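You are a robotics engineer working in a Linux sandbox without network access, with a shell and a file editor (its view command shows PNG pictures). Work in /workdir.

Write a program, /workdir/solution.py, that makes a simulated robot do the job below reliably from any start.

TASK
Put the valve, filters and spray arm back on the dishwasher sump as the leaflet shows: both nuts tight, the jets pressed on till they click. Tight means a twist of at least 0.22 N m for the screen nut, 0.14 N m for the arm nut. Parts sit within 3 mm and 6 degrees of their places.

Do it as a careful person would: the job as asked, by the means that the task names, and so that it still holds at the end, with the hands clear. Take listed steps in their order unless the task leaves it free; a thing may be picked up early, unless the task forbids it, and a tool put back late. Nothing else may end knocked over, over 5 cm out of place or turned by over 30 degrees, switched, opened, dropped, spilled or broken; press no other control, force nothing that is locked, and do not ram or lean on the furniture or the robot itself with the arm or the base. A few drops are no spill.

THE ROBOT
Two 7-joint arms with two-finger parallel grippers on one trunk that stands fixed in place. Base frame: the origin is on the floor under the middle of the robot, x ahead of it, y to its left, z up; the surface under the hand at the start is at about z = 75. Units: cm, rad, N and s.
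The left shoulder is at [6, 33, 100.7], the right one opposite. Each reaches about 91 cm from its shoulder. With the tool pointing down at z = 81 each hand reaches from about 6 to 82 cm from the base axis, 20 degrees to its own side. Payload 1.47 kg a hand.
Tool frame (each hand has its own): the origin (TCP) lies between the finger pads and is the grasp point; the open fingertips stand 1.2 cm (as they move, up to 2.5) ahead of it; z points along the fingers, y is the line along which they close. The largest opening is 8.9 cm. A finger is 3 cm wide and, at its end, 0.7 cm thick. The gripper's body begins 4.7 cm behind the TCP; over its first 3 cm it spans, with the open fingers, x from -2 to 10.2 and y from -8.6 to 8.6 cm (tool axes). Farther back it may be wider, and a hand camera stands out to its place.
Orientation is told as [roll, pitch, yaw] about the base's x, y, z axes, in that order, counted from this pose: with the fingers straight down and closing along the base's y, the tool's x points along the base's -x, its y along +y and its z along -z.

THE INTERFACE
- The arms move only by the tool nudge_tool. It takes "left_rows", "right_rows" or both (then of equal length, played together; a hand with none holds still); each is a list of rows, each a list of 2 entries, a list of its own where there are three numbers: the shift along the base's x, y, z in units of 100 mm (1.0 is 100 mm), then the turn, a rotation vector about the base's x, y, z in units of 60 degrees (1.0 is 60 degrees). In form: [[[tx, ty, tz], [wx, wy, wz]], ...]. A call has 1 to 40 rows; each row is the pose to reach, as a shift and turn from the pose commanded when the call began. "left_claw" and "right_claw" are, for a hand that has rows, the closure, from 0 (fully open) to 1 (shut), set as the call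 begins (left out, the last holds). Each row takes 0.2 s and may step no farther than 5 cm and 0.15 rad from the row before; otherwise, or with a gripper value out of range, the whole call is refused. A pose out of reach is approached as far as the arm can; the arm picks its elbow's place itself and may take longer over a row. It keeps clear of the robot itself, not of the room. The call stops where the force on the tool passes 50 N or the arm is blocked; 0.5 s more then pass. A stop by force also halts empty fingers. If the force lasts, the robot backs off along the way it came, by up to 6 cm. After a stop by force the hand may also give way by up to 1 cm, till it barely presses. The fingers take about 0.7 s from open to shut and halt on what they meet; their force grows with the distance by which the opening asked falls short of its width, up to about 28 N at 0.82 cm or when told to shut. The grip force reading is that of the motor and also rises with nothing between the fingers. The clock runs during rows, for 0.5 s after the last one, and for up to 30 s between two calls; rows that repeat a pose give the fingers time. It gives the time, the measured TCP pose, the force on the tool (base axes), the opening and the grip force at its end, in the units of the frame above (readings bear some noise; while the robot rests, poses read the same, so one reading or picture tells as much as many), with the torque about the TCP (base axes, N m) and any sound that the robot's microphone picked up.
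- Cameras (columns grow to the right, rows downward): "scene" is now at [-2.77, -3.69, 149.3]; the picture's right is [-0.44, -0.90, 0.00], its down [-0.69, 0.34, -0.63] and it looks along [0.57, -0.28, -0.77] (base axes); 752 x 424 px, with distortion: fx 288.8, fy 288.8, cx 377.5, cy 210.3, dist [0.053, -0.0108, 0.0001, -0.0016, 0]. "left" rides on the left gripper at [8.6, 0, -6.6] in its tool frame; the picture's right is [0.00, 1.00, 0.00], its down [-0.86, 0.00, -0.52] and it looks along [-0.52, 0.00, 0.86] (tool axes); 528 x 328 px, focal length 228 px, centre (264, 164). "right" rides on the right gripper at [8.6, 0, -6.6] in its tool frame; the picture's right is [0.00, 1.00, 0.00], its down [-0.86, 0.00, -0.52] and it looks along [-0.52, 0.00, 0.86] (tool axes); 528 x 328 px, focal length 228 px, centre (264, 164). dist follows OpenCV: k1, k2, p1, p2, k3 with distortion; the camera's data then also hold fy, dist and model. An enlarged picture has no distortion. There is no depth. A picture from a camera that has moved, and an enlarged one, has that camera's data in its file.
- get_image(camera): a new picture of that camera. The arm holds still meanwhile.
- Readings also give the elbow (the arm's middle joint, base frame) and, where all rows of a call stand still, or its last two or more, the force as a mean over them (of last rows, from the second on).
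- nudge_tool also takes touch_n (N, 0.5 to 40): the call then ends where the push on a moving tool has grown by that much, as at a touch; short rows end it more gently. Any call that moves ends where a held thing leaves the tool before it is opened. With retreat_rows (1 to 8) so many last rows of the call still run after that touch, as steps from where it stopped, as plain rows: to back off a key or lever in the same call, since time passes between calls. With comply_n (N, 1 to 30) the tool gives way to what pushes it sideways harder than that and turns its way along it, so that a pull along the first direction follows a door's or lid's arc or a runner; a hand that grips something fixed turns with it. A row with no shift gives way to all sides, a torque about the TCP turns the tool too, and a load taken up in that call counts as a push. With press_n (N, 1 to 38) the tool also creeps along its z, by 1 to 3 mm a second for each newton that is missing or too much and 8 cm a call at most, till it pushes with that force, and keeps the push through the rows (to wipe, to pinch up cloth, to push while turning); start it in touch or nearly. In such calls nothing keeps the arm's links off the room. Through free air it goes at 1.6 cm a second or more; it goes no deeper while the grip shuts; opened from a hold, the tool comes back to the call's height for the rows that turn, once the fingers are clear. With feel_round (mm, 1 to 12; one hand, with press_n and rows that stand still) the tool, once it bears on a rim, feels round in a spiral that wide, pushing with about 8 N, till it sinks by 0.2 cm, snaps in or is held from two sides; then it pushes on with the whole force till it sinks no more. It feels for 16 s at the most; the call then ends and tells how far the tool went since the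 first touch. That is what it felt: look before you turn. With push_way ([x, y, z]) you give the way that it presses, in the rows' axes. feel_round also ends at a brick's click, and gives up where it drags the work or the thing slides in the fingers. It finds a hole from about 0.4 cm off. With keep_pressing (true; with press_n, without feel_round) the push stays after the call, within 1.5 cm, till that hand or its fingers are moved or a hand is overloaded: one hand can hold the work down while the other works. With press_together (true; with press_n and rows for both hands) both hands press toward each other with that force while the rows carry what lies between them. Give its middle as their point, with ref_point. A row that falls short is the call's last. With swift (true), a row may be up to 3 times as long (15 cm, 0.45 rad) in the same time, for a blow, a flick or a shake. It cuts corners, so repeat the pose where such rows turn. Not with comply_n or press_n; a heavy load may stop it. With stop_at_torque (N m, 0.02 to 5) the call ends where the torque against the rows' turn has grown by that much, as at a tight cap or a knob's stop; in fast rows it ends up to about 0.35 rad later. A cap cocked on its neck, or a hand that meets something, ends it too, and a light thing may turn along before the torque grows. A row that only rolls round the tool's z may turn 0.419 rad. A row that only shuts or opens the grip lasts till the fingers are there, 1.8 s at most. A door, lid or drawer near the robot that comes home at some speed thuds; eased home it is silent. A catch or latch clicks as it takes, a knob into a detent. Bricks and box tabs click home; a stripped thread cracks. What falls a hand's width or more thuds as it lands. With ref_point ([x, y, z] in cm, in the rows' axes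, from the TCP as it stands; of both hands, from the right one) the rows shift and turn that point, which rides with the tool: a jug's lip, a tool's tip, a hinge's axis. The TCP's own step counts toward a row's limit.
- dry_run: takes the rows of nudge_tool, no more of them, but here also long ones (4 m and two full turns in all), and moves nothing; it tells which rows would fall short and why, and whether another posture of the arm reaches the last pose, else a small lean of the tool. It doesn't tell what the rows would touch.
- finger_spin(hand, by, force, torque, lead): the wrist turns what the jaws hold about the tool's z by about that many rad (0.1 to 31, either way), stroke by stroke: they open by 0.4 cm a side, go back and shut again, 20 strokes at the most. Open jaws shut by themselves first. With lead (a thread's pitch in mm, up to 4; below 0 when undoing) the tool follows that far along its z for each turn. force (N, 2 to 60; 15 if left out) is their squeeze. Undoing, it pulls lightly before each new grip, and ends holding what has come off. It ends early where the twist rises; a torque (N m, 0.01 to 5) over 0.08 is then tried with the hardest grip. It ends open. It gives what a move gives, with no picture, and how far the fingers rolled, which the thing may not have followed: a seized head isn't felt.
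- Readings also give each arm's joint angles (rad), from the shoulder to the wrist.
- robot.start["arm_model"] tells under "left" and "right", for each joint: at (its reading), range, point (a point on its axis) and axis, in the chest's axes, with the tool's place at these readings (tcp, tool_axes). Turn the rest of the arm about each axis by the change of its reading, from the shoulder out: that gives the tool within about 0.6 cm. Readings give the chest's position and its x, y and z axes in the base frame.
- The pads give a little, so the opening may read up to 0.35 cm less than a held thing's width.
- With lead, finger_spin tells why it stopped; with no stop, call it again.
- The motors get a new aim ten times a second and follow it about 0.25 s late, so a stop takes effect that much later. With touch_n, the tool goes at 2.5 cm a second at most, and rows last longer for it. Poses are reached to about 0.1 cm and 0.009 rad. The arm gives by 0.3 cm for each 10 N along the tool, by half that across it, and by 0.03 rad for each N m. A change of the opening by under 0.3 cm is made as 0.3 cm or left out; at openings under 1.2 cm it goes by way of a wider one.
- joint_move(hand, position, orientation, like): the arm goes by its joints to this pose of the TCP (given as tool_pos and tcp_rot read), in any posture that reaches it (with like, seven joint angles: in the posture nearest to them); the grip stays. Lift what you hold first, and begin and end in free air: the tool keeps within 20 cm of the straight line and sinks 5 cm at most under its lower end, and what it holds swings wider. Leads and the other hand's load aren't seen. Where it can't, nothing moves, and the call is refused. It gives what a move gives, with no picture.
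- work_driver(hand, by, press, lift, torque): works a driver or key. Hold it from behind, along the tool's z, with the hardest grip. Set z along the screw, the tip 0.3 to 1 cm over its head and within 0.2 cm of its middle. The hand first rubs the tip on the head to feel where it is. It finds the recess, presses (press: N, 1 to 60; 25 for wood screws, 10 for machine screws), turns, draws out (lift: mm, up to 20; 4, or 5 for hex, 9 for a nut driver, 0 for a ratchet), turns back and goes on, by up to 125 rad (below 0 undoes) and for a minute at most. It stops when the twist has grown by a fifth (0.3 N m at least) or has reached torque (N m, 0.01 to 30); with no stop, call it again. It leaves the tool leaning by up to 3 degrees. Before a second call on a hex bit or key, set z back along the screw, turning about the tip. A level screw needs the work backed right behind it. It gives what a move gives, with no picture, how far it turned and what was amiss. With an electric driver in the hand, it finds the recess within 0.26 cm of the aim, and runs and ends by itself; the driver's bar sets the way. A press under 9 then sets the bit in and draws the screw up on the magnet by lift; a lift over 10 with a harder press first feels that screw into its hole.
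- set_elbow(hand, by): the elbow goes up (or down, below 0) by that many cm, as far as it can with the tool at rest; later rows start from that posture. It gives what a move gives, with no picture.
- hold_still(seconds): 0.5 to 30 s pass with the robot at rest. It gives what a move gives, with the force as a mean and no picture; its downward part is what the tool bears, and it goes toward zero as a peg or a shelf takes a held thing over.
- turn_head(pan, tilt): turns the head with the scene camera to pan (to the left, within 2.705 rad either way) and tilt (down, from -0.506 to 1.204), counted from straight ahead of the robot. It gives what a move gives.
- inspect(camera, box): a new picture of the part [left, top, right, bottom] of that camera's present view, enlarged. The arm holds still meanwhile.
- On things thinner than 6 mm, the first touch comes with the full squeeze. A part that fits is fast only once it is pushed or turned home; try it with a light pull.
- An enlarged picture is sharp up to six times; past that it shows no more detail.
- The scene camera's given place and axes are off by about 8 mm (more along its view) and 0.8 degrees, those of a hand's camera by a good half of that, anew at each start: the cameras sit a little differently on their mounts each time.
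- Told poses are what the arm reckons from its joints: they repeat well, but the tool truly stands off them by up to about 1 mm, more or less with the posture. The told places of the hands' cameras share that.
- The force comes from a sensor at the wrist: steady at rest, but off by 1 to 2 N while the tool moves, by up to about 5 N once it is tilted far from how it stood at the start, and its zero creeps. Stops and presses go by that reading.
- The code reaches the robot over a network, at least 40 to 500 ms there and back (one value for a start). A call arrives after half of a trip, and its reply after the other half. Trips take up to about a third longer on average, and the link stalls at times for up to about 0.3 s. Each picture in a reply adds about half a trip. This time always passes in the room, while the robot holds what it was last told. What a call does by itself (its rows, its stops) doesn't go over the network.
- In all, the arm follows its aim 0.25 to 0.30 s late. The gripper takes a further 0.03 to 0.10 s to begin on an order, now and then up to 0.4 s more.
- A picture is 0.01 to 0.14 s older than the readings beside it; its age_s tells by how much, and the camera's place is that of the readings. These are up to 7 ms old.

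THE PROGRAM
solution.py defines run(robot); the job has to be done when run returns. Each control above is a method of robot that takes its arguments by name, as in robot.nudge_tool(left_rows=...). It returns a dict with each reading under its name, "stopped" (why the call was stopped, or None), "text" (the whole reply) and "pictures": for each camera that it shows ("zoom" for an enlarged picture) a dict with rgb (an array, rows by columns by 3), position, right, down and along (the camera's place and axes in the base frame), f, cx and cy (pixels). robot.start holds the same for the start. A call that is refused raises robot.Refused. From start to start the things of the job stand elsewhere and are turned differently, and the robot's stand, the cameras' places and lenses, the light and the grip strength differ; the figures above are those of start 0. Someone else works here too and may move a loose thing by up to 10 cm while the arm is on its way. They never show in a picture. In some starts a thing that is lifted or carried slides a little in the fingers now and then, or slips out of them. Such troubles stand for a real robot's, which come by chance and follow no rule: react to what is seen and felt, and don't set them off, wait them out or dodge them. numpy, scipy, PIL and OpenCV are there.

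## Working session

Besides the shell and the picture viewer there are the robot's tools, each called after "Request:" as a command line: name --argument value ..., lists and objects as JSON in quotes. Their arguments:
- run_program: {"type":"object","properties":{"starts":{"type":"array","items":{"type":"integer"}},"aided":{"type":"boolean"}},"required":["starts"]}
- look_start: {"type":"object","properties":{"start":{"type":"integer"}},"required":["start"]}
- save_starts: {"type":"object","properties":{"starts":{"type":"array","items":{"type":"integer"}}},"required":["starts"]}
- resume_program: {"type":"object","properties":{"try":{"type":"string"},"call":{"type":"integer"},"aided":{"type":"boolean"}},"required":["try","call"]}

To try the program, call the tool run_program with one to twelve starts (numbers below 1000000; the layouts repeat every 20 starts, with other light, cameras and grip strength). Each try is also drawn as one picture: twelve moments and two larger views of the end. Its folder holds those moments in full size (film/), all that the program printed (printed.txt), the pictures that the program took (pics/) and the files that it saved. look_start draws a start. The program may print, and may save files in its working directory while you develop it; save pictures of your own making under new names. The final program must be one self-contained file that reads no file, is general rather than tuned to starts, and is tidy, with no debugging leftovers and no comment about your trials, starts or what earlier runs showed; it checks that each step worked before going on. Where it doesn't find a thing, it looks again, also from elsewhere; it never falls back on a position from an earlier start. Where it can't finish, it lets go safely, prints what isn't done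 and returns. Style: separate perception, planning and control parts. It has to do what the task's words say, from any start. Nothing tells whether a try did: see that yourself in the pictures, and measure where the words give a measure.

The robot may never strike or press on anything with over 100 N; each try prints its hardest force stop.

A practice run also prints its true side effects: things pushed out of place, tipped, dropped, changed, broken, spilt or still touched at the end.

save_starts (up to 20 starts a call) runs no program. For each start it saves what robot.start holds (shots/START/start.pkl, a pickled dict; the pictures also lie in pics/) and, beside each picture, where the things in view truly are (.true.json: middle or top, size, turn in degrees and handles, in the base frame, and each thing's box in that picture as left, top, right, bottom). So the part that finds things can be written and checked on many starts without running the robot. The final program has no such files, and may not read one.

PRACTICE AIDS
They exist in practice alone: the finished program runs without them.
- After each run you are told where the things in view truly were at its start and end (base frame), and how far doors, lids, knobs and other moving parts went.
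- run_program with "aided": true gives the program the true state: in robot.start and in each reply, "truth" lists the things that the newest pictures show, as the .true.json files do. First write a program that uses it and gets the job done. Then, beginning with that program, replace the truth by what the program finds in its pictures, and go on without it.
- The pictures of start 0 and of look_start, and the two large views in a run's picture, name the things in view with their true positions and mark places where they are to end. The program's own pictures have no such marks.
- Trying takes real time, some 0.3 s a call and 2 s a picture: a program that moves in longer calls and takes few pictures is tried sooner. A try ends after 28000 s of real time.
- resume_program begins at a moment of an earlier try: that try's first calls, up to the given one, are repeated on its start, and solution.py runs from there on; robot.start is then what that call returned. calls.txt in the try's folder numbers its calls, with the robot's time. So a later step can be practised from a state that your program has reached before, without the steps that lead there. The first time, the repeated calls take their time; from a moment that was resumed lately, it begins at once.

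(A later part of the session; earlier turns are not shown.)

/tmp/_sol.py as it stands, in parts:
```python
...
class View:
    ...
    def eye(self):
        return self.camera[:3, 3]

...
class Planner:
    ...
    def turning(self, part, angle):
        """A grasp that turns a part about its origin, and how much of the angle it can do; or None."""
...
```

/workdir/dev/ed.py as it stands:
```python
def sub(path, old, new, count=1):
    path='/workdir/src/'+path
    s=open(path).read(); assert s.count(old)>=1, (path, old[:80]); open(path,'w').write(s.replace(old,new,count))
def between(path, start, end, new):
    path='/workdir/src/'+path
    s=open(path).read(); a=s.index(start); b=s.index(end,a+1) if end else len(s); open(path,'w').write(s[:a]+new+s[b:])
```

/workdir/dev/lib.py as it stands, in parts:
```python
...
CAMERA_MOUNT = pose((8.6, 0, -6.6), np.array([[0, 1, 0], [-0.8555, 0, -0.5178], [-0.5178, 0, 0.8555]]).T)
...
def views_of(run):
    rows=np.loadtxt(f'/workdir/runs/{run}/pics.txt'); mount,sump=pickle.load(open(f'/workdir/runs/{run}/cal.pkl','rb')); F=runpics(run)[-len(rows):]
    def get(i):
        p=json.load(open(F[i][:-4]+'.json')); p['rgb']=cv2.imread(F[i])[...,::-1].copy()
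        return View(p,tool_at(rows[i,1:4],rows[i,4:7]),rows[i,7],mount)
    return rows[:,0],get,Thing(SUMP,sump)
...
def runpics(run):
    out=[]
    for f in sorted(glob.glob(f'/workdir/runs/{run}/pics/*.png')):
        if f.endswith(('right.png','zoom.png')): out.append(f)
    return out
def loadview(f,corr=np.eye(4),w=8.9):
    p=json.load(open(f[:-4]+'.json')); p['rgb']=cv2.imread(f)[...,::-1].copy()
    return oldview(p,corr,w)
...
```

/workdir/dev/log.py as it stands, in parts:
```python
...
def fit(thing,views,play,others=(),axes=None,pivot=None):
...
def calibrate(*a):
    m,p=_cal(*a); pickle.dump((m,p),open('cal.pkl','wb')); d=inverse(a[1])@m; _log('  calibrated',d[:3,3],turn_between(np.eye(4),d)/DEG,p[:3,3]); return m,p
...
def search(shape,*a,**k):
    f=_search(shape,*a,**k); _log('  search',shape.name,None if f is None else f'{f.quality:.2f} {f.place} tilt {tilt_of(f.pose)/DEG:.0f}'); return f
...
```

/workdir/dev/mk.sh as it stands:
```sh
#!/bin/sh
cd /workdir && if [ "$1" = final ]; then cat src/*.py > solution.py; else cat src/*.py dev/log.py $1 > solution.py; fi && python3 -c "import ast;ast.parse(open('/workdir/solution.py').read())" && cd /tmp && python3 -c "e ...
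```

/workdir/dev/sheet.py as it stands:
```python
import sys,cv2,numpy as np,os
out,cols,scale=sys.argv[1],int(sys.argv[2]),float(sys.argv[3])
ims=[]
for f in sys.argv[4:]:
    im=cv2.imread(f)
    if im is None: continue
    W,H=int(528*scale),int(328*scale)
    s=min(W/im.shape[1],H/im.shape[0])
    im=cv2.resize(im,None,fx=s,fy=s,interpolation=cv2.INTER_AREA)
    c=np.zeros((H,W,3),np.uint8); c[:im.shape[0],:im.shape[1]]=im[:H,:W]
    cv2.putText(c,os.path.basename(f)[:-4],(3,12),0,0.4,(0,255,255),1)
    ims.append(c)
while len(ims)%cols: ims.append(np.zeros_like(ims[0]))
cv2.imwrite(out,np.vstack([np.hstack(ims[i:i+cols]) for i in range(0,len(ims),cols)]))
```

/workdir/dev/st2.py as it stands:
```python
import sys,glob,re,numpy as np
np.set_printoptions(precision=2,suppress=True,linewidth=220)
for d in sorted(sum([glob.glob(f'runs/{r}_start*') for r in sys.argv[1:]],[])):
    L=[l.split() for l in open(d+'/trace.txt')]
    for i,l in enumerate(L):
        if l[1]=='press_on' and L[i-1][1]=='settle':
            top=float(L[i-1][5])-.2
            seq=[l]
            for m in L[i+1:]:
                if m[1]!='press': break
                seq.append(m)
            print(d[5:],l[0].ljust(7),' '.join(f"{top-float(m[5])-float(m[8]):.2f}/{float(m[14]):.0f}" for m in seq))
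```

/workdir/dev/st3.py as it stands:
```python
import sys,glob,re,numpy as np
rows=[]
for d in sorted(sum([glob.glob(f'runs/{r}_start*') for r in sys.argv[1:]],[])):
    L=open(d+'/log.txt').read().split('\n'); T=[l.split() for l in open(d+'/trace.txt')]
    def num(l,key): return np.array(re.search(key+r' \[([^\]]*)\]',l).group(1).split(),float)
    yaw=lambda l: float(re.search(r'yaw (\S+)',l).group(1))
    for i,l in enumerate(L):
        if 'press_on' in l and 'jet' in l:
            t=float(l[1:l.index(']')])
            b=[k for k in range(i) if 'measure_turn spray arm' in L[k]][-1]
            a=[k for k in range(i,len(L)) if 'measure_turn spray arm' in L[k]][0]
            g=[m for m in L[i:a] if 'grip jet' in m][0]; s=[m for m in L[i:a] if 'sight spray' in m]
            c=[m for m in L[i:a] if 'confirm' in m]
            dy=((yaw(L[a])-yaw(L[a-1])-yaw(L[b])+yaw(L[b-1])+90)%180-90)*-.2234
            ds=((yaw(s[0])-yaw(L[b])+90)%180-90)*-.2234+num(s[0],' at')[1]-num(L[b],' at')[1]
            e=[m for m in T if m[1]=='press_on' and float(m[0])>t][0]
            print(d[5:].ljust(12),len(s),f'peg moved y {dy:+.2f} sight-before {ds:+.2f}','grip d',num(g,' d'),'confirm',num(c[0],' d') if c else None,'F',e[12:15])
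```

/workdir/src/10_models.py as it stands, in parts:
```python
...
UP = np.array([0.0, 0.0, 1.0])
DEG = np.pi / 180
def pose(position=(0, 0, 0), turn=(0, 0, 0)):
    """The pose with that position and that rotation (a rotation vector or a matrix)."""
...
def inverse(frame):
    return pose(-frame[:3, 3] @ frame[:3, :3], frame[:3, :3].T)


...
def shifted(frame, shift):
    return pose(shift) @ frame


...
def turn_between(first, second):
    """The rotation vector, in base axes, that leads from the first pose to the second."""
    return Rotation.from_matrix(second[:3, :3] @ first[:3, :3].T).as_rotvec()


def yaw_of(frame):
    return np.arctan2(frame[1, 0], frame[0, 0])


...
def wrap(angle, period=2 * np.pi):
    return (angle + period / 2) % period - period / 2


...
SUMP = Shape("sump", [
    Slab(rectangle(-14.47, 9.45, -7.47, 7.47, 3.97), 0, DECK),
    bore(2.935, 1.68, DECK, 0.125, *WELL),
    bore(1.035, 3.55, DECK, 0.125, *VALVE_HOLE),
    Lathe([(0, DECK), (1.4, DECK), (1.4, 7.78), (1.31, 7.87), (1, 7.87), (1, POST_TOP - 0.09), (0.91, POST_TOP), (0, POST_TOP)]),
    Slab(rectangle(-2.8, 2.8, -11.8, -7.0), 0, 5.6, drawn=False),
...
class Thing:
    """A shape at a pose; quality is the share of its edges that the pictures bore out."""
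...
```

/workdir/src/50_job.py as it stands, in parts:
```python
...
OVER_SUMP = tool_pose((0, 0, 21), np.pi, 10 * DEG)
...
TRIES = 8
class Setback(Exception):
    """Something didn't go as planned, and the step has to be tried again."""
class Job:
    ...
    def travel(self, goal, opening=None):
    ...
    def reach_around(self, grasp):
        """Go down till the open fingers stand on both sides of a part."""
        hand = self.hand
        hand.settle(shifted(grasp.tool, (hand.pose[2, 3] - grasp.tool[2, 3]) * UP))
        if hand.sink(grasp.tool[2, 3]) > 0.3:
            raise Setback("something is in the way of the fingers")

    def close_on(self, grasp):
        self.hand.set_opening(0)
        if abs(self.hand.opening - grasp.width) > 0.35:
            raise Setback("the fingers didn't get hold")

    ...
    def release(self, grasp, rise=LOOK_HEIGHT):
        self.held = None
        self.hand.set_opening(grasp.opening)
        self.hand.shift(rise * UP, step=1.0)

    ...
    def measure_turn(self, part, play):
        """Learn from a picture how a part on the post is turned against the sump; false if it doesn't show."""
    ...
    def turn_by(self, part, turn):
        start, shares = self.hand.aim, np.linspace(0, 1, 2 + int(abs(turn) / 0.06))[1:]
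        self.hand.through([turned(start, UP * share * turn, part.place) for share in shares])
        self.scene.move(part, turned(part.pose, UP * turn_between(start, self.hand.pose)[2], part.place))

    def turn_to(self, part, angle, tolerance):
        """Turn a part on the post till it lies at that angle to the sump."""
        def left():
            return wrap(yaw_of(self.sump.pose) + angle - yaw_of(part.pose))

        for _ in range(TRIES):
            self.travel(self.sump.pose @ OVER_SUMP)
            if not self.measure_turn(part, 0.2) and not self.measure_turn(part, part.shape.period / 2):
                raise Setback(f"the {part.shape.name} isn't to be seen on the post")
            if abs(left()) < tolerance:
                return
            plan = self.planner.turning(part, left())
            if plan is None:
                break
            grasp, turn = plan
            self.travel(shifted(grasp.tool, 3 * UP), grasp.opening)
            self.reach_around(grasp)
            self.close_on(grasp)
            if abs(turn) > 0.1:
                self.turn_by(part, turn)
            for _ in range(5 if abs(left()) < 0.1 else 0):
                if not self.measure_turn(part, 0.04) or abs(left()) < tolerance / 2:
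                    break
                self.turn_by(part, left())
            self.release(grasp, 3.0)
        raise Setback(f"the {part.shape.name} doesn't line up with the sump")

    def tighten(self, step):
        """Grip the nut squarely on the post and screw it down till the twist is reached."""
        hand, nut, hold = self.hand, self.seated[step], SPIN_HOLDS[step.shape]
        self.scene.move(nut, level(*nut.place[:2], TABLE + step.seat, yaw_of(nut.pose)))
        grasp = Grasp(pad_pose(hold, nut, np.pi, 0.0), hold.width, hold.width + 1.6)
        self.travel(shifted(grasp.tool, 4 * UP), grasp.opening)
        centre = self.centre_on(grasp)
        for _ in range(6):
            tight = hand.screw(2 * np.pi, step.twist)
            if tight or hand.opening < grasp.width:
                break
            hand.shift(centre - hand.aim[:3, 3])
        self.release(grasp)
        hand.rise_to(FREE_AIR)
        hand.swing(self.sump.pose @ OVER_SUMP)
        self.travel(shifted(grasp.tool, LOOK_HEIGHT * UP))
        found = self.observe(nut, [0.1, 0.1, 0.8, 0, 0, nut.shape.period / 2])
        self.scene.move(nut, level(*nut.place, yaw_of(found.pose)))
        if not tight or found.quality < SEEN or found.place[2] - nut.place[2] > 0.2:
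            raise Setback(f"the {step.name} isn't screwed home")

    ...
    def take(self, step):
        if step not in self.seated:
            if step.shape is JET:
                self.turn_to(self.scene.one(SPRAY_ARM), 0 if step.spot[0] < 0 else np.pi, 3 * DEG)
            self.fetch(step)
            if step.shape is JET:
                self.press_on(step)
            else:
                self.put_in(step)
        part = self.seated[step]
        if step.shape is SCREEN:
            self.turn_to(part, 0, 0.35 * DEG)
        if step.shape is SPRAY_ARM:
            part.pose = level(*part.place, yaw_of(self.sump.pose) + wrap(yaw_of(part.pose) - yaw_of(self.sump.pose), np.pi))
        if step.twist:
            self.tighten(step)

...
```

```bash
cd /workdir && grep -v truth runs/031_start37/log.txt | awk '/turn_to screen/{f=1} /take screen nut/{f=0} f' | cut -c1-130 | sed 's/measure_turn//' | head -50; awk '{print $9,$10,$11,$12,$13,$14,$7}' runs/031_start37/pics.txt | sed -n '1,14p'; python3 dev/st3.py 031; python3 dev/st2.py 031
```

```text
[195] turn_to screen
[199]   fit013  sump q 0.53 d [0.04 0.01 0.  ] at [ 69.54 -24.97  75.02] yaw -0.3 tilt 0.0
[199]   fit014  screen q 0.48 d [ 0.   -0.06  0.  ] at [ 69.56 -25.07  81.15] yaw -90.2 tilt 0.0
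[212]      close_on -> None [ 69.57 -31.13  83.99] [ 0. -0. 90.] F [-0.8 -0.4  0.9] w 4.41
[219]   fit015  sump q 0.40 d [0.   0.03 0.  ] at [ 69.5  -24.95  75.02] yaw -0.2 tilt 0.0
[219]   fit016  screen q 0.42 d [0.05 0.02 0.  ] at [ 69.62 -24.99  81.15] yaw 0.7 tilt 0.0
[222]   fit017  sump q 0.38 d [-0.02  0.05  0.  ] at [ 69.48 -24.93  75.02] yaw -0.3 tilt 0.0
[222]   fit018  screen q 0.44 d [0.04 0.02 0.  ] at [ 69.6  -25.    81.15] yaw -0.0 tilt 0.0
[225]   fit019  sump q 0.38 d [-0.02  0.05  0.  ] at [ 69.48 -24.93  75.02] yaw -0.4 tilt 0.0
[225]   fit020  screen q 0.41 d [0.02 0.04 0.  ] at [ 69.58 -24.97  81.15] yaw -0.6 tilt 0.0
[232]   fit021  sump q 0.53 d [0.05 0.04 0.  ] at [ 69.55 -24.94  75.02] yaw -0.2 tilt 0.0
[232]   fit022  screen q 0.58 d [0.04 0.06 0.  ] at [ 69.6  -24.95  81.15] yaw -1.6 tilt 0.0
[242]      close_on -> None [ 75.6  -25.12  84.  ] [ -0.   0. 179.] F [-0.2 -0.2  0.1] w 4.41
[243]   fit023  sump q 0.38 d [-0.01  0.05  0.  ] at [ 69.5  -24.93  75.02] yaw -0.3 tilt 0.0
[243]   fit024  screen q 0.44 d [0.05 0.05 0.  ] at [ 69.61 -24.97  81.15] yaw -0.4 tilt 0.0
[251]   fit025  sump q 0.53 d [0.04 0.02 0.  ] at [ 69.55 -24.96  75.02] yaw -0.3 tilt 0.0
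[251]   fit026  screen q 0.59 d [0.06 0.04 0.  ] at [ 69.62 -24.97  81.15] yaw -1.2 tilt 0.0
[260]      close_on -> None [ 75.67 -25.15  84.06] [  0.   0. 179.] F [0.1 0.2 0.3] w 4.41
[262]   fit027  sump q 0.39 d [-0.05  0.05  0.  ] at [ 69.45 -24.93  75.02] yaw -0.5 tilt 0.0
[262]   fit028  screen q 0.43 d [0.02 0.03 0.  ] at [ 69.58 -24.98  81.15] yaw -0.5 tilt 0.0
[269]   fit029  sump q 0.53 d [ 0.03 -0.    0.  ] at [ 69.53 -24.98  75.02] yaw -0.2 tilt 0.0
[269]   fit030  screen q 0.59 d [ 0.03 -0.    0.  ] at [ 69.59 -25.02  81.15] yaw -1.4 tilt 0.0
[279]      close_on -> None [ 75.64 -25.17  84.02] [ -0.   0. 179.] F [0.  0.  0.4] w 4.41
[280]   fit031  sump q 0.38 d [-0.07  0.04  0.  ] at [ 69.43 -24.94  75.02] yaw -0.4 tilt 0.0
[280]   fit032  screen q 0.44 d [0.01 0.03 0.  ] at [ 69.57 -24.99  81.15] yaw -0.6 tilt 0.0
[288]   fit033  sump q 0.51 d [0.03 0.01 0.  ] at [ 69.53 -24.97  75.02] yaw -0.2 tilt 0.0
[288]   fit034  screen q 0.59 d [0.03 0.02 0.  ] at [ 69.59 -24.99  81.15] yaw -1.5 tilt 0.0
[298]      close_on -> None [ 75.67 -25.15  83.95] [  0.   0. 178.] F [0.1 0.1 0.5] w 4.41
[299]   fit035  sump q 0.41 d [-0.03  0.06  0.  ] at [ 69.47 -24.92  75.02] yaw -0.2 tilt 0.0
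[299]   fit036  screen q 0.42 d [0.03 0.05 0.  ] at [ 69.59 -24.97  81.15] yaw -0.5 tilt 0.0
[302]   fit037  sump q 0.39 d [-0.03  0.06  0.  ] at [ 69.48 -24.92  75.02] yaw -0.2 tilt 0.0
[302]   fit038  screen q 0.42 d [0.03 0.03 0.  ] at [ 69.59 -24.99  81.15] yaw -0.1 tilt 0.0
[309]   fit039  sump q 0.53 d [0.02 0.01 0.  ] at [ 69.52 -24.96  75.02] yaw -0.3 tilt 0.0
[309]   fit040  screen q 0.59 d [0.03 0.01 0.  ] at [ 69.59 -25.01  81.15] yaw -1.2 tilt 0.0
[319]      close_on -> None [ 75.67 -25.12  83.96] [  0.   0. 179.] F [-0.8 -0.7  1.6] w 4.41
[320]   fit041  sump q 0.39 d [-0.    0.05  0.  ] at [ 69.5  -24.93  75.02] yaw -0.4 tilt 0.0
[320]   fit042  screen q 0.41 d [0.06 0.05 0.  ] at [ 69.62 -24.96  81.15] yaw -0.6 tilt 0.0
[323]   fit043  sump q 0.40 d [-0.02  0.06  0.  ] at [ 69.48 -24.92  75.02] yaw -0.4 tilt 0.0
[323]   fit044  screen q 0.42 d [0.05 0.06 0.  ] at [ 69.61 -24.96  81.15] yaw -0.5 tilt 0.0
[330]   fit045  sump q 0.50 d [0.06 0.04 0.  ] at [ 69.56 -24.94  75.02] yaw -0.3 tilt 0.0
[330]   fit046  screen q 0.58 d [0.06 0.06 0.  ] at [ 69.62 -24.96  81.15] yaw -1.4 tilt 0.0
[340]      close_on -> None [ 75.6  -25.16  83.96] [ -0.   0. 179.] F [-0.1  0.1  0.4] w 4.41
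[341]   fit047  sump q 0.37 d [-0.    0.04  0.  ] at [ 69.5  -24.94  75.02] yaw -0.3 tilt 0.0
[341]   fit048  screen q 0.41 d [0.07 0.02 0.  ] at [ 69.63 -24.99  81.15] yaw -1.2 tilt 0.0
[344]   fit049  sump q 0.39 d [-0.05  0.03  0.  ] at [ 69.46 -24.95  75.02] yaw -0.4 tilt 0.0
[344]   fit050  screen q 0.43 d [0.03 0.07 0.  ] at [ 69.59 -24.95  81.15] yaw 0.0 tilt 0.0
[347]   fit051  sump q 0.39 d [-0.06  0.03  0.  ] at [ 69.44 -24.95  75.02] yaw -0.4 tilt 0.0
[347]   fit052  screen q 0.43 d [0.01 0.07 0.  ] at [ 69.57 -24.94  81.15] yaw -0.1 tilt 0.0
[349]   fit053  sump q 0.38 d [0.   0.03 0.  ] at [ 69.51 -24.95  75.02] yaw -0.3 tilt 0.0
[349]   fit054  screen q 0.42 d [0.04 0.   0.  ] at [ 69.6  -25.01  81.15] yaw -0.4 tilt 0.0
0.0026 0.0868 0.0071 0.0531 0.0343 -0.0617 -1.572
0.0041 0.1198 -0.0156 0.123 0.0077 -0.0201 -3.136
0.0438 0.1294 0.011 0.0818 0.083 0.0463 -3.14
0.0396 0.1324 0.0126 0.1172 0.037 0.0621 3.14
0.0269 0.1153 -0.0039 0.0456 0.1272 -0.0629 3.14
0.0409 0.1487 -0.0054 0.0995 0.0813 -0.0271 -3.14
-0.0248 0.0304 0.0129 0.0045 0.085 -0.0626 -1.218
0.0099 0.0958 0.01 0.0615 0.0402 -0.0536 -3.133
0.0669 0.032 -0.0001 0.0901 -0.0492 -0.0555 1.227
0.0004 0.1511 -0.0241 0.0737 0.0696 0.0249 3.138
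-0.0033 0.1016 -0.0027 0.0543 0.0066 -0.0354 -3.136
0.0267 0.1316 0.0173 0.0302 -0.0142 -0.0576 -3.136
0.0267 0.1316 0.0173 0.0302 -0.0063 -0.0605 -3.136
0.0467 0.0916 0.0173 0.0815 0.0322 -0.0315 -3.136
031_start37  1 peg moved y -0.09 sight-before -0.13 grip d [-0.01  0.01  0.03] confirm [-0.1   0.    0.02] F ['-0.1', '-0.1', '2.9']
031_start37  1 peg moved y -0.00 sight-before -0.11 grip d [0.   0.02 0.07] confirm [-0.12  0.04  0.02] F ['-1.0', '0.1', '3.2']
031_start37 1073.2  0.82/3 0.93/5 0.99/7 1.09/8 1.15/10 1.25/12 1.47/11
031_start37 1175.3  0.84/3 0.94/4 0.99/6 1.11/8 1.16/10 1.25/12 1.49/10
```

```bash
cd /workdir && grep -E "calibrated|SETBACK" runs/031_start37/log.txt; grep -v truth runs/031_start37/log.txt | awk '/SETBACK/{f=1} /take screen nut/{f=0} f' | cut -c1-130 | sed 's/measure_turn//' | head -30; grep "truth filter screen" runs/031_start37/log.txt; cat dev/ovs.py; python3 - <<'E'
import cv2,numpy as np
ims=[cv2.imread(f'/workdir/runs/031_start37/ov/{n:03d}.jpg') for n in (25,26,27,28)]
cv2.imwrite('/workdir/pics/a.png',cv2.resize(np.vstack([np.hstack(ims[:2]),np.hstack(ims[2:])]),None,fx=1.5,fy=1.5,interpolation=cv2.INTER_CUBIC))
E
```

```text
[86]   calibrated [ 0.04 -0.03  0.47] [-0.07 -0.23  0.5 ] [ 69.5  -24.98  75.03]
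[86]   calibrated [ 0.06 -0.05  0.48] [-0.11 -0.29  0.51] [ 69.5  -24.98  75.02]
[381] !! SETBACK the screen doesn't line up with the sump
[381] !! SETBACK the screen doesn't line up with the sump
[381] recover
[383]      through [ 75.4  -25.07  95.06] F [0.  0.1 0.1] w 5.93 []
[412]   fit065 follow_sump sump q 0.67 d [ 0.08 -0.07  0.  ] at [ 69.59 -25.05  75.02] yaw -0.6 tilt 0.0
[417]   fit066 follow_sump sump q 0.53 d [ 0.03 -0.02  0.  ] at [ 69.54 -25.    75.02] yaw -0.3 tilt 0.0
[417]   fit067 take_stock spray arm q 0.40 d [0.01 0.1  0.  ] at [ 65.73 -11.15  75.  ] yaw 173.1 tilt 0.0
[417]   fit068 take_stock coarse filter q 0.57 d [ 0.04 -0.02  0.  ] at [ 36.7  -19.65  75.  ] yaw 32.2 tilt 0.0
[417]   fit069 take_stock screen nut q 0.72 d [0.03 0.06 0.  ] at [ 44.11 -49.92  75.  ] yaw -3.2 tilt 0.0
[417]   fit070 take_stock fine filter q 0.78 d [0.03 0.06 0.  ] at [ 59.52 -41.28  75.  ] yaw 0.0 tilt 0.0
[417]   fit071 take_stock ring q 0.74 d [0.13 0.07 0.  ] at [ 46.44 -35.47  75.  ] yaw 0.0 tilt 0.0
[417]   fit072 take_stock ring q 0.76 d [-0.02  0.03  0.  ] at [ 44.79 -15.17  75.  ] yaw 0.0 tilt 0.0
[417]   fit073 take_stock jet q 0.47 d [-0.12  0.08  0.  ] at [ 40.18 -10.15  75.  ] yaw 0.0 tilt 0.0
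[417]   fit074 take_stock jet q 0.40 d [-0.15  0.08  0.  ] at [30.88 -7.4  75.  ] yaw 0.0 tilt 0.0
[417]   fit075 take_stock arm nut q 0.68 d [0.03 0.06 0.  ] at [ 36.66 -40.75  75.  ] yaw -11.3 tilt 0.0
[417] take screen
[417] turn_to screen
[422]   fit076  sump q 0.53 d [0.01 0.   0.  ] at [ 69.51 -24.98  75.02] yaw -0.2 tilt 0.0
[422]   fit077  screen q 0.58 d [0.02 0.01 0.  ] at [ 69.58 -25.    81.15] yaw -1.2 tilt 0.0
[433]      close_on -> None [ 75.59 -25.15  83.92] [  0.   0. 179.] F [-0.4 -0.3  0.9] w 4.41
[434]   fit078  sump q 0.40 d [-0.01  0.05  0.  ] at [ 69.5  -24.93  75.02] yaw -0.3 tilt 0.0
[434]   fit079  screen q 0.39 d [0.02 0.02 0.  ] at [ 69.58 -25.    81.15] yaw -0.9 tilt 0.0
[437]   fit080  sump q 0.41 d [-0.02  0.03  0.  ] at [ 69.48 -24.95  75.02] yaw -0.3 tilt 0.0
[437]   fit081  screen q 0.42 d [ 0.01 -0.01  0.  ] at [ 69.57 -25.02  81.15] yaw 0.2 tilt 0.0
[440]   fit082  sump q 0.39 d [-0.04  0.03  0.  ] at [ 69.47 -24.95  75.02] yaw -0.4 tilt 0.0
[440]   fit083  screen q 0.38 d [0.01 0.04 0.  ] at [ 69.57 -24.98  81.15] yaw -0.2 tilt 0.0
[443]   fit084  sump q 0.40 d [-0.04  0.03  0.  ] at [ 69.46 -24.95  75.02] yaw -0.4 tilt 0.0
[443]   fit085  screen q 0.39 d [0.   0.05 0.  ] at [ 69.56 -24.97  81.15] yaw -0.4 tilt 0.0
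[450]   fit086  sump q 0.50 d [0.02 0.02 0.  ] at [ 69.52 -24.96  75.02] yaw -0.3 tilt 0.0
[450]   fit087  screen q 0.57 d [0.01 0.04 0.  ] at [ 69.57 -24.98  81.15] yaw -1.3 tilt 0.0
[459]      close_on -> None [ 75.62 -25.13  83.96] [ -0.   0. 179.] F [-0.9 -0.5  2.5] w 4.41
[170]         truth filter screen [ 69.5 -22.6  93.2] 90.0 0
[176]         truth filter screen [ 69.5 -22.6  89.4] 90.0 1
[180]         truth filter screen [ 69.5 -22.6  83.4] 90.0 1
[190]         truth filter screen [ 69.6 -22.6  82.1] 90.0 0
[212]         truth filter screen [ 67.1 -25.   82.2] 180.0 0
import re,glob,sys,subprocess
pat,cols,scale,*runs=sys.argv[1:]
fs=[]
for r in runs:
    for f in sorted(glob.glob(f'/workdir/runs/{r}/log.txt')):
        for l in open(f):
            m=re.search(r'fit(\d+) ',l)
            if m and re.search(pat,l): fs.append(f[:-7]+f'ov/{m[1]}.jpg'); print(f.split('/')[-2],l.strip()[:120])
subprocess.run(['python3','/workdir/dev/sheet.py','/workdir/pics/a.png',cols,scale,*fs[:24]])
```

View /workdir/pics/a.png

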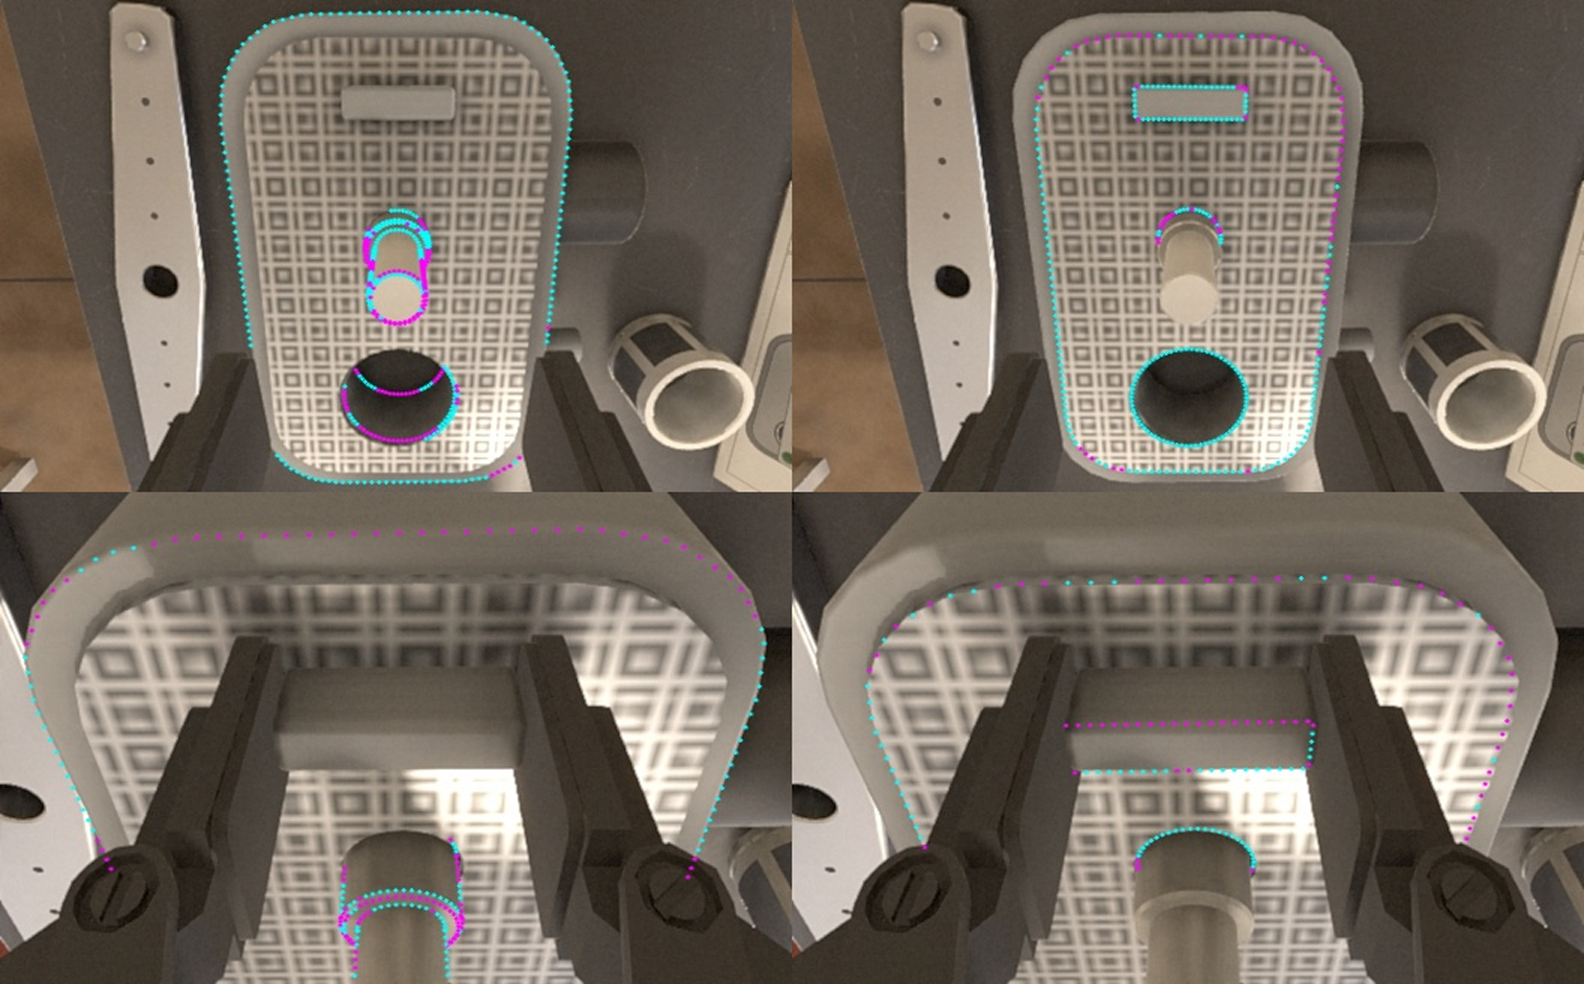

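```bash
cd /workdir && cat > dev/c1.py <<'E'
exec(open('/workdir/dev/lib.py').read())
run=sys.argv[1]
ts,get,sump=views_of(run); F=runpics(run)[-len(ts):]
print('sump',sump.place,yaw_of(sump.pose)/DEG)
for mode in 'tool','told':
    V=[get(i) if mode=='tool' else loadview(F[i],w=8.9) for i in range(5,10)]
    m0=CAMERA_MOUNT; cur=Thing(SUMP,sump.pose.copy())
    for v in V: v.camera=v.tool@m0
    for play in ([1.5,1.5,.8,0,0,.05],[.2,.2,.2,.01,.01,.01],[.1,.1,.1,.005,.005,.005]):
        S=[(v,fit(cur,[v],play)) for v in V]
        m,cur.pose=calibrate(S,m0)
        for v in V: v.camera=v.tool@m
        d=inverse(m0)@m; print(mode,d[:3,3],turn_between(np.eye(4),d)/DEG,cur.place,round(yaw_of(cur.pose)/DEG,2))
    for v in V:
        f=fit(cur,[v],[.1,.1,0,0,0,.01]); print('   ',f.place-cur.place,round((yaw_of(f.pose)-yaw_of(cur.pose))/DEG,2),round(f.quality,2))
E
python3 dev/c1.py 031_start37
cat > dev/st4.py <<'E'
import sys,glob,re
for d in sorted(sum([glob.glob(f'runs/{r}_start*') for r in sys.argv[1:]],[])):
    out=[];on=False
    for l in open(d+'/log.txt'):
        if 'turn_to screen' in l: on=True
        if 'take screen nut' in l: break
        if on and 'close_on' in l: out.append('|')
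        if on and 'measure_turn sump' in l: s=float(re.search(r'yaw (\S+)',l)[1])
        if on and 'measure_turn screen' in l: out.append(f"{float(re.search(r'yaw (\S+)',l)[1])-s:.1f}")
    print(d[5:],s,' '.join(out)[:150])
E
python3 dev/st4.py 028 029 031
```

```text
sump [ 69.503 -24.978  75.02 ] -0.1523127706783622
tool [ 0.096 -0.061  0.446] [-0.008 -0.206  0.518] [ 69.505 -24.979  75.025] -0.13
tool [ 0.11  -0.077  0.452] [-0.041 -0.24   0.523] [ 69.503 -24.978  75.02 ] -0.15
tool [ 0.108 -0.078  0.448] [-0.046 -0.233  0.529] [ 69.502 -24.979  75.019] -0.16
    [ 0.005 -0.002  0.   ] 0.03 0.71
    [ 0.012 -0.001  0.   ] -0.04 0.68
    [-0.003  0.01   0.   ] 0.01 0.71
    [-0.005 -0.013  0.   ] -0.07 0.68
    [-0.005  0.001  0.   ] -0.02 0.68
told [ 0.118 -0.026  0.442] [-0.049 -0.17   0.178] [ 69.514 -24.896  75.056] 0.16
told [ 0.131 -0.045  0.448] [-0.091 -0.205  0.17 ] [ 69.513 -24.894  75.049] 0.16
told [ 0.142 -0.05   0.453] [-0.093 -0.234  0.197] [ 69.513 -24.895  75.041] 0.13
    [0.009 0.    0.   ] -0.01 0.71
    [0.007 0.001 0.   ] 0.05 0.69
    [-0.004  0.001  0.   ] -0.02 0.71
    [-0.006 -0.011  0.   ] -0.09 0.68
    [-0.009  0.007  0.   ] 0.01 0.69
028_start1 0.2 179.7 | | 89.5 | | 0.0 0.1
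028_start10 0.2 -90.7 | | 0.2 0.3 0.3 0.0 -0.3
028_start11 0.1 179.9 | | 89.8 | | -0.1 -0.2
028_start12 -0.5 -90.6 | | -0.2 0.1
028_start2 -0.3 90.5 | | 0.0 0.0
028_start3 0.1 -179.8 | | -90.2 | | 0.1 -0.1
028_start4 0.3 -180.1 | | 90.0 | | 1.0 -0.6 0.3 0.0 0.1
028_start7 -0.2 -90.6 | | 0.2 0.1 -3.6 -3.6 -4.3 -4.3 -3.3 -56.1 -3.5 -3.5 -3.6 -3.6 -0.7 -62.9 -3.5 -56.1
028_start8 0.2 -90.6 | | -0.2 0.2 0.1 -0.1
028_start9 0.0 89.9 | | -0.2 0.2 0.8 | | 1.5 0.0 -0.6 | | -0.5 0.6 -0.0 -0.6 | | 0.3 -0.3 0.1 -0.6 | | -0.1 -0.4 | | -0.9 -0.1 0.3
029_start13 -0.0 90.3 | 0.9 -0.5 -0.4 0.1 -0.1
029_start14 -0.2 89.8 | -0.3 0.5 -0.4 -0.5 0.3 -0.1
029_start15 0.1 -90.6 | 0.2 0.1
029_start16 0.3 90.7 | 0.5 0.3 -0.4 -0.2 -0.3 0.4
029_start17 0.0 -90.5 | 1.0 0.2 -0.5 | 0.7 0.3 -0.3 -0.3 0.5 -0.3
029_start18 -0.3 -90.4 | 0.2 0.3 -0.1 -0.8 | -1.3 0.5 0.0 -0.2
029_start19 -0.3 90.2 | 0.6 -0.1 -0.2
029_start7 -0.3 -90.4 | 0.3 -0.6 0.4 0.1 0.1
031_start37 -0.2 -89.9 | 0.9 0.3 -0.2 -1.4 | -0.1 -0.9 | 0.0 -1.2 | -0.2 -1.3 | -0.3 0.1 -0.9 | -0.2 -0.1 -1.1 | -0.9 0.4 0.3 -0.1 -1.2 | -0.6 -0.2 -0.3 0.2 -1.0 | -0.
```

```bash
cd /workdir && cat > /tmp/e.py <<'E'
exec(open('/workdir/dev/ed.py').read())
between('50_job.py','    def turn_to(','    def tighten(','''    def turn_to(self, part, angle, tolerance):
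        """Turn a part on the post till it lies at that angle to the sump.

        The view from above decides. The last degrees are steered by the view from the grip, less what that has misjudged.
        """
        def left():
            return wrap(yaw_of(self.sump.pose) + angle - yaw_of(part.pose))

        misjudged, judged = [], None
        for _ in range(TRIES):
            self.travel(self.sump.pose @ OVER_SUMP)
            if not self.measure_turn(part, 0.2) and not self.measure_turn(part, part.shape.period / 2):
                raise Setback(f"the {part.shape.name} isn't to be seen on the post")
            if abs(left()) < tolerance:
                return
            if judged is not None and abs(left() - judged) < 0.03:
                misjudged.append(left() - judged)
            lead, judged = sum(misjudged) / (len(misjudged) + 0.3), None
            plan = self.planner.turning(part, left())
            if plan is None:
                break
            grasp, turn = plan
            self.travel(shifted(grasp.tool, 3 * UP), grasp.opening)
            self.reach_around(grasp)
            self.close_on(grasp)
            if abs(turn) > 0.1:
                self.turn_by(part, turn)
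            for _ in range(5 if abs(left()) < 0.1 else 0):
                if not self.measure_turn(part, 0.04):
                    break
                judged = left()
                if abs(judged + lead) < tolerance / 2:
                    break
                self.turn_by(part, judged + lead)
                judged = -lead
            self.release(grasp, 3.0)
        raise Setback(f"the {part.shape.name} doesn't line up with the sump")

''')
sub('50_job.py','self.turn_to(part, 0, 0.35 * DEG)','self.turn_to(part, 0, 0.4 * DEG)')
E
python3 /tmp/e.py && dev/mk.sh
```

```text
ok
```

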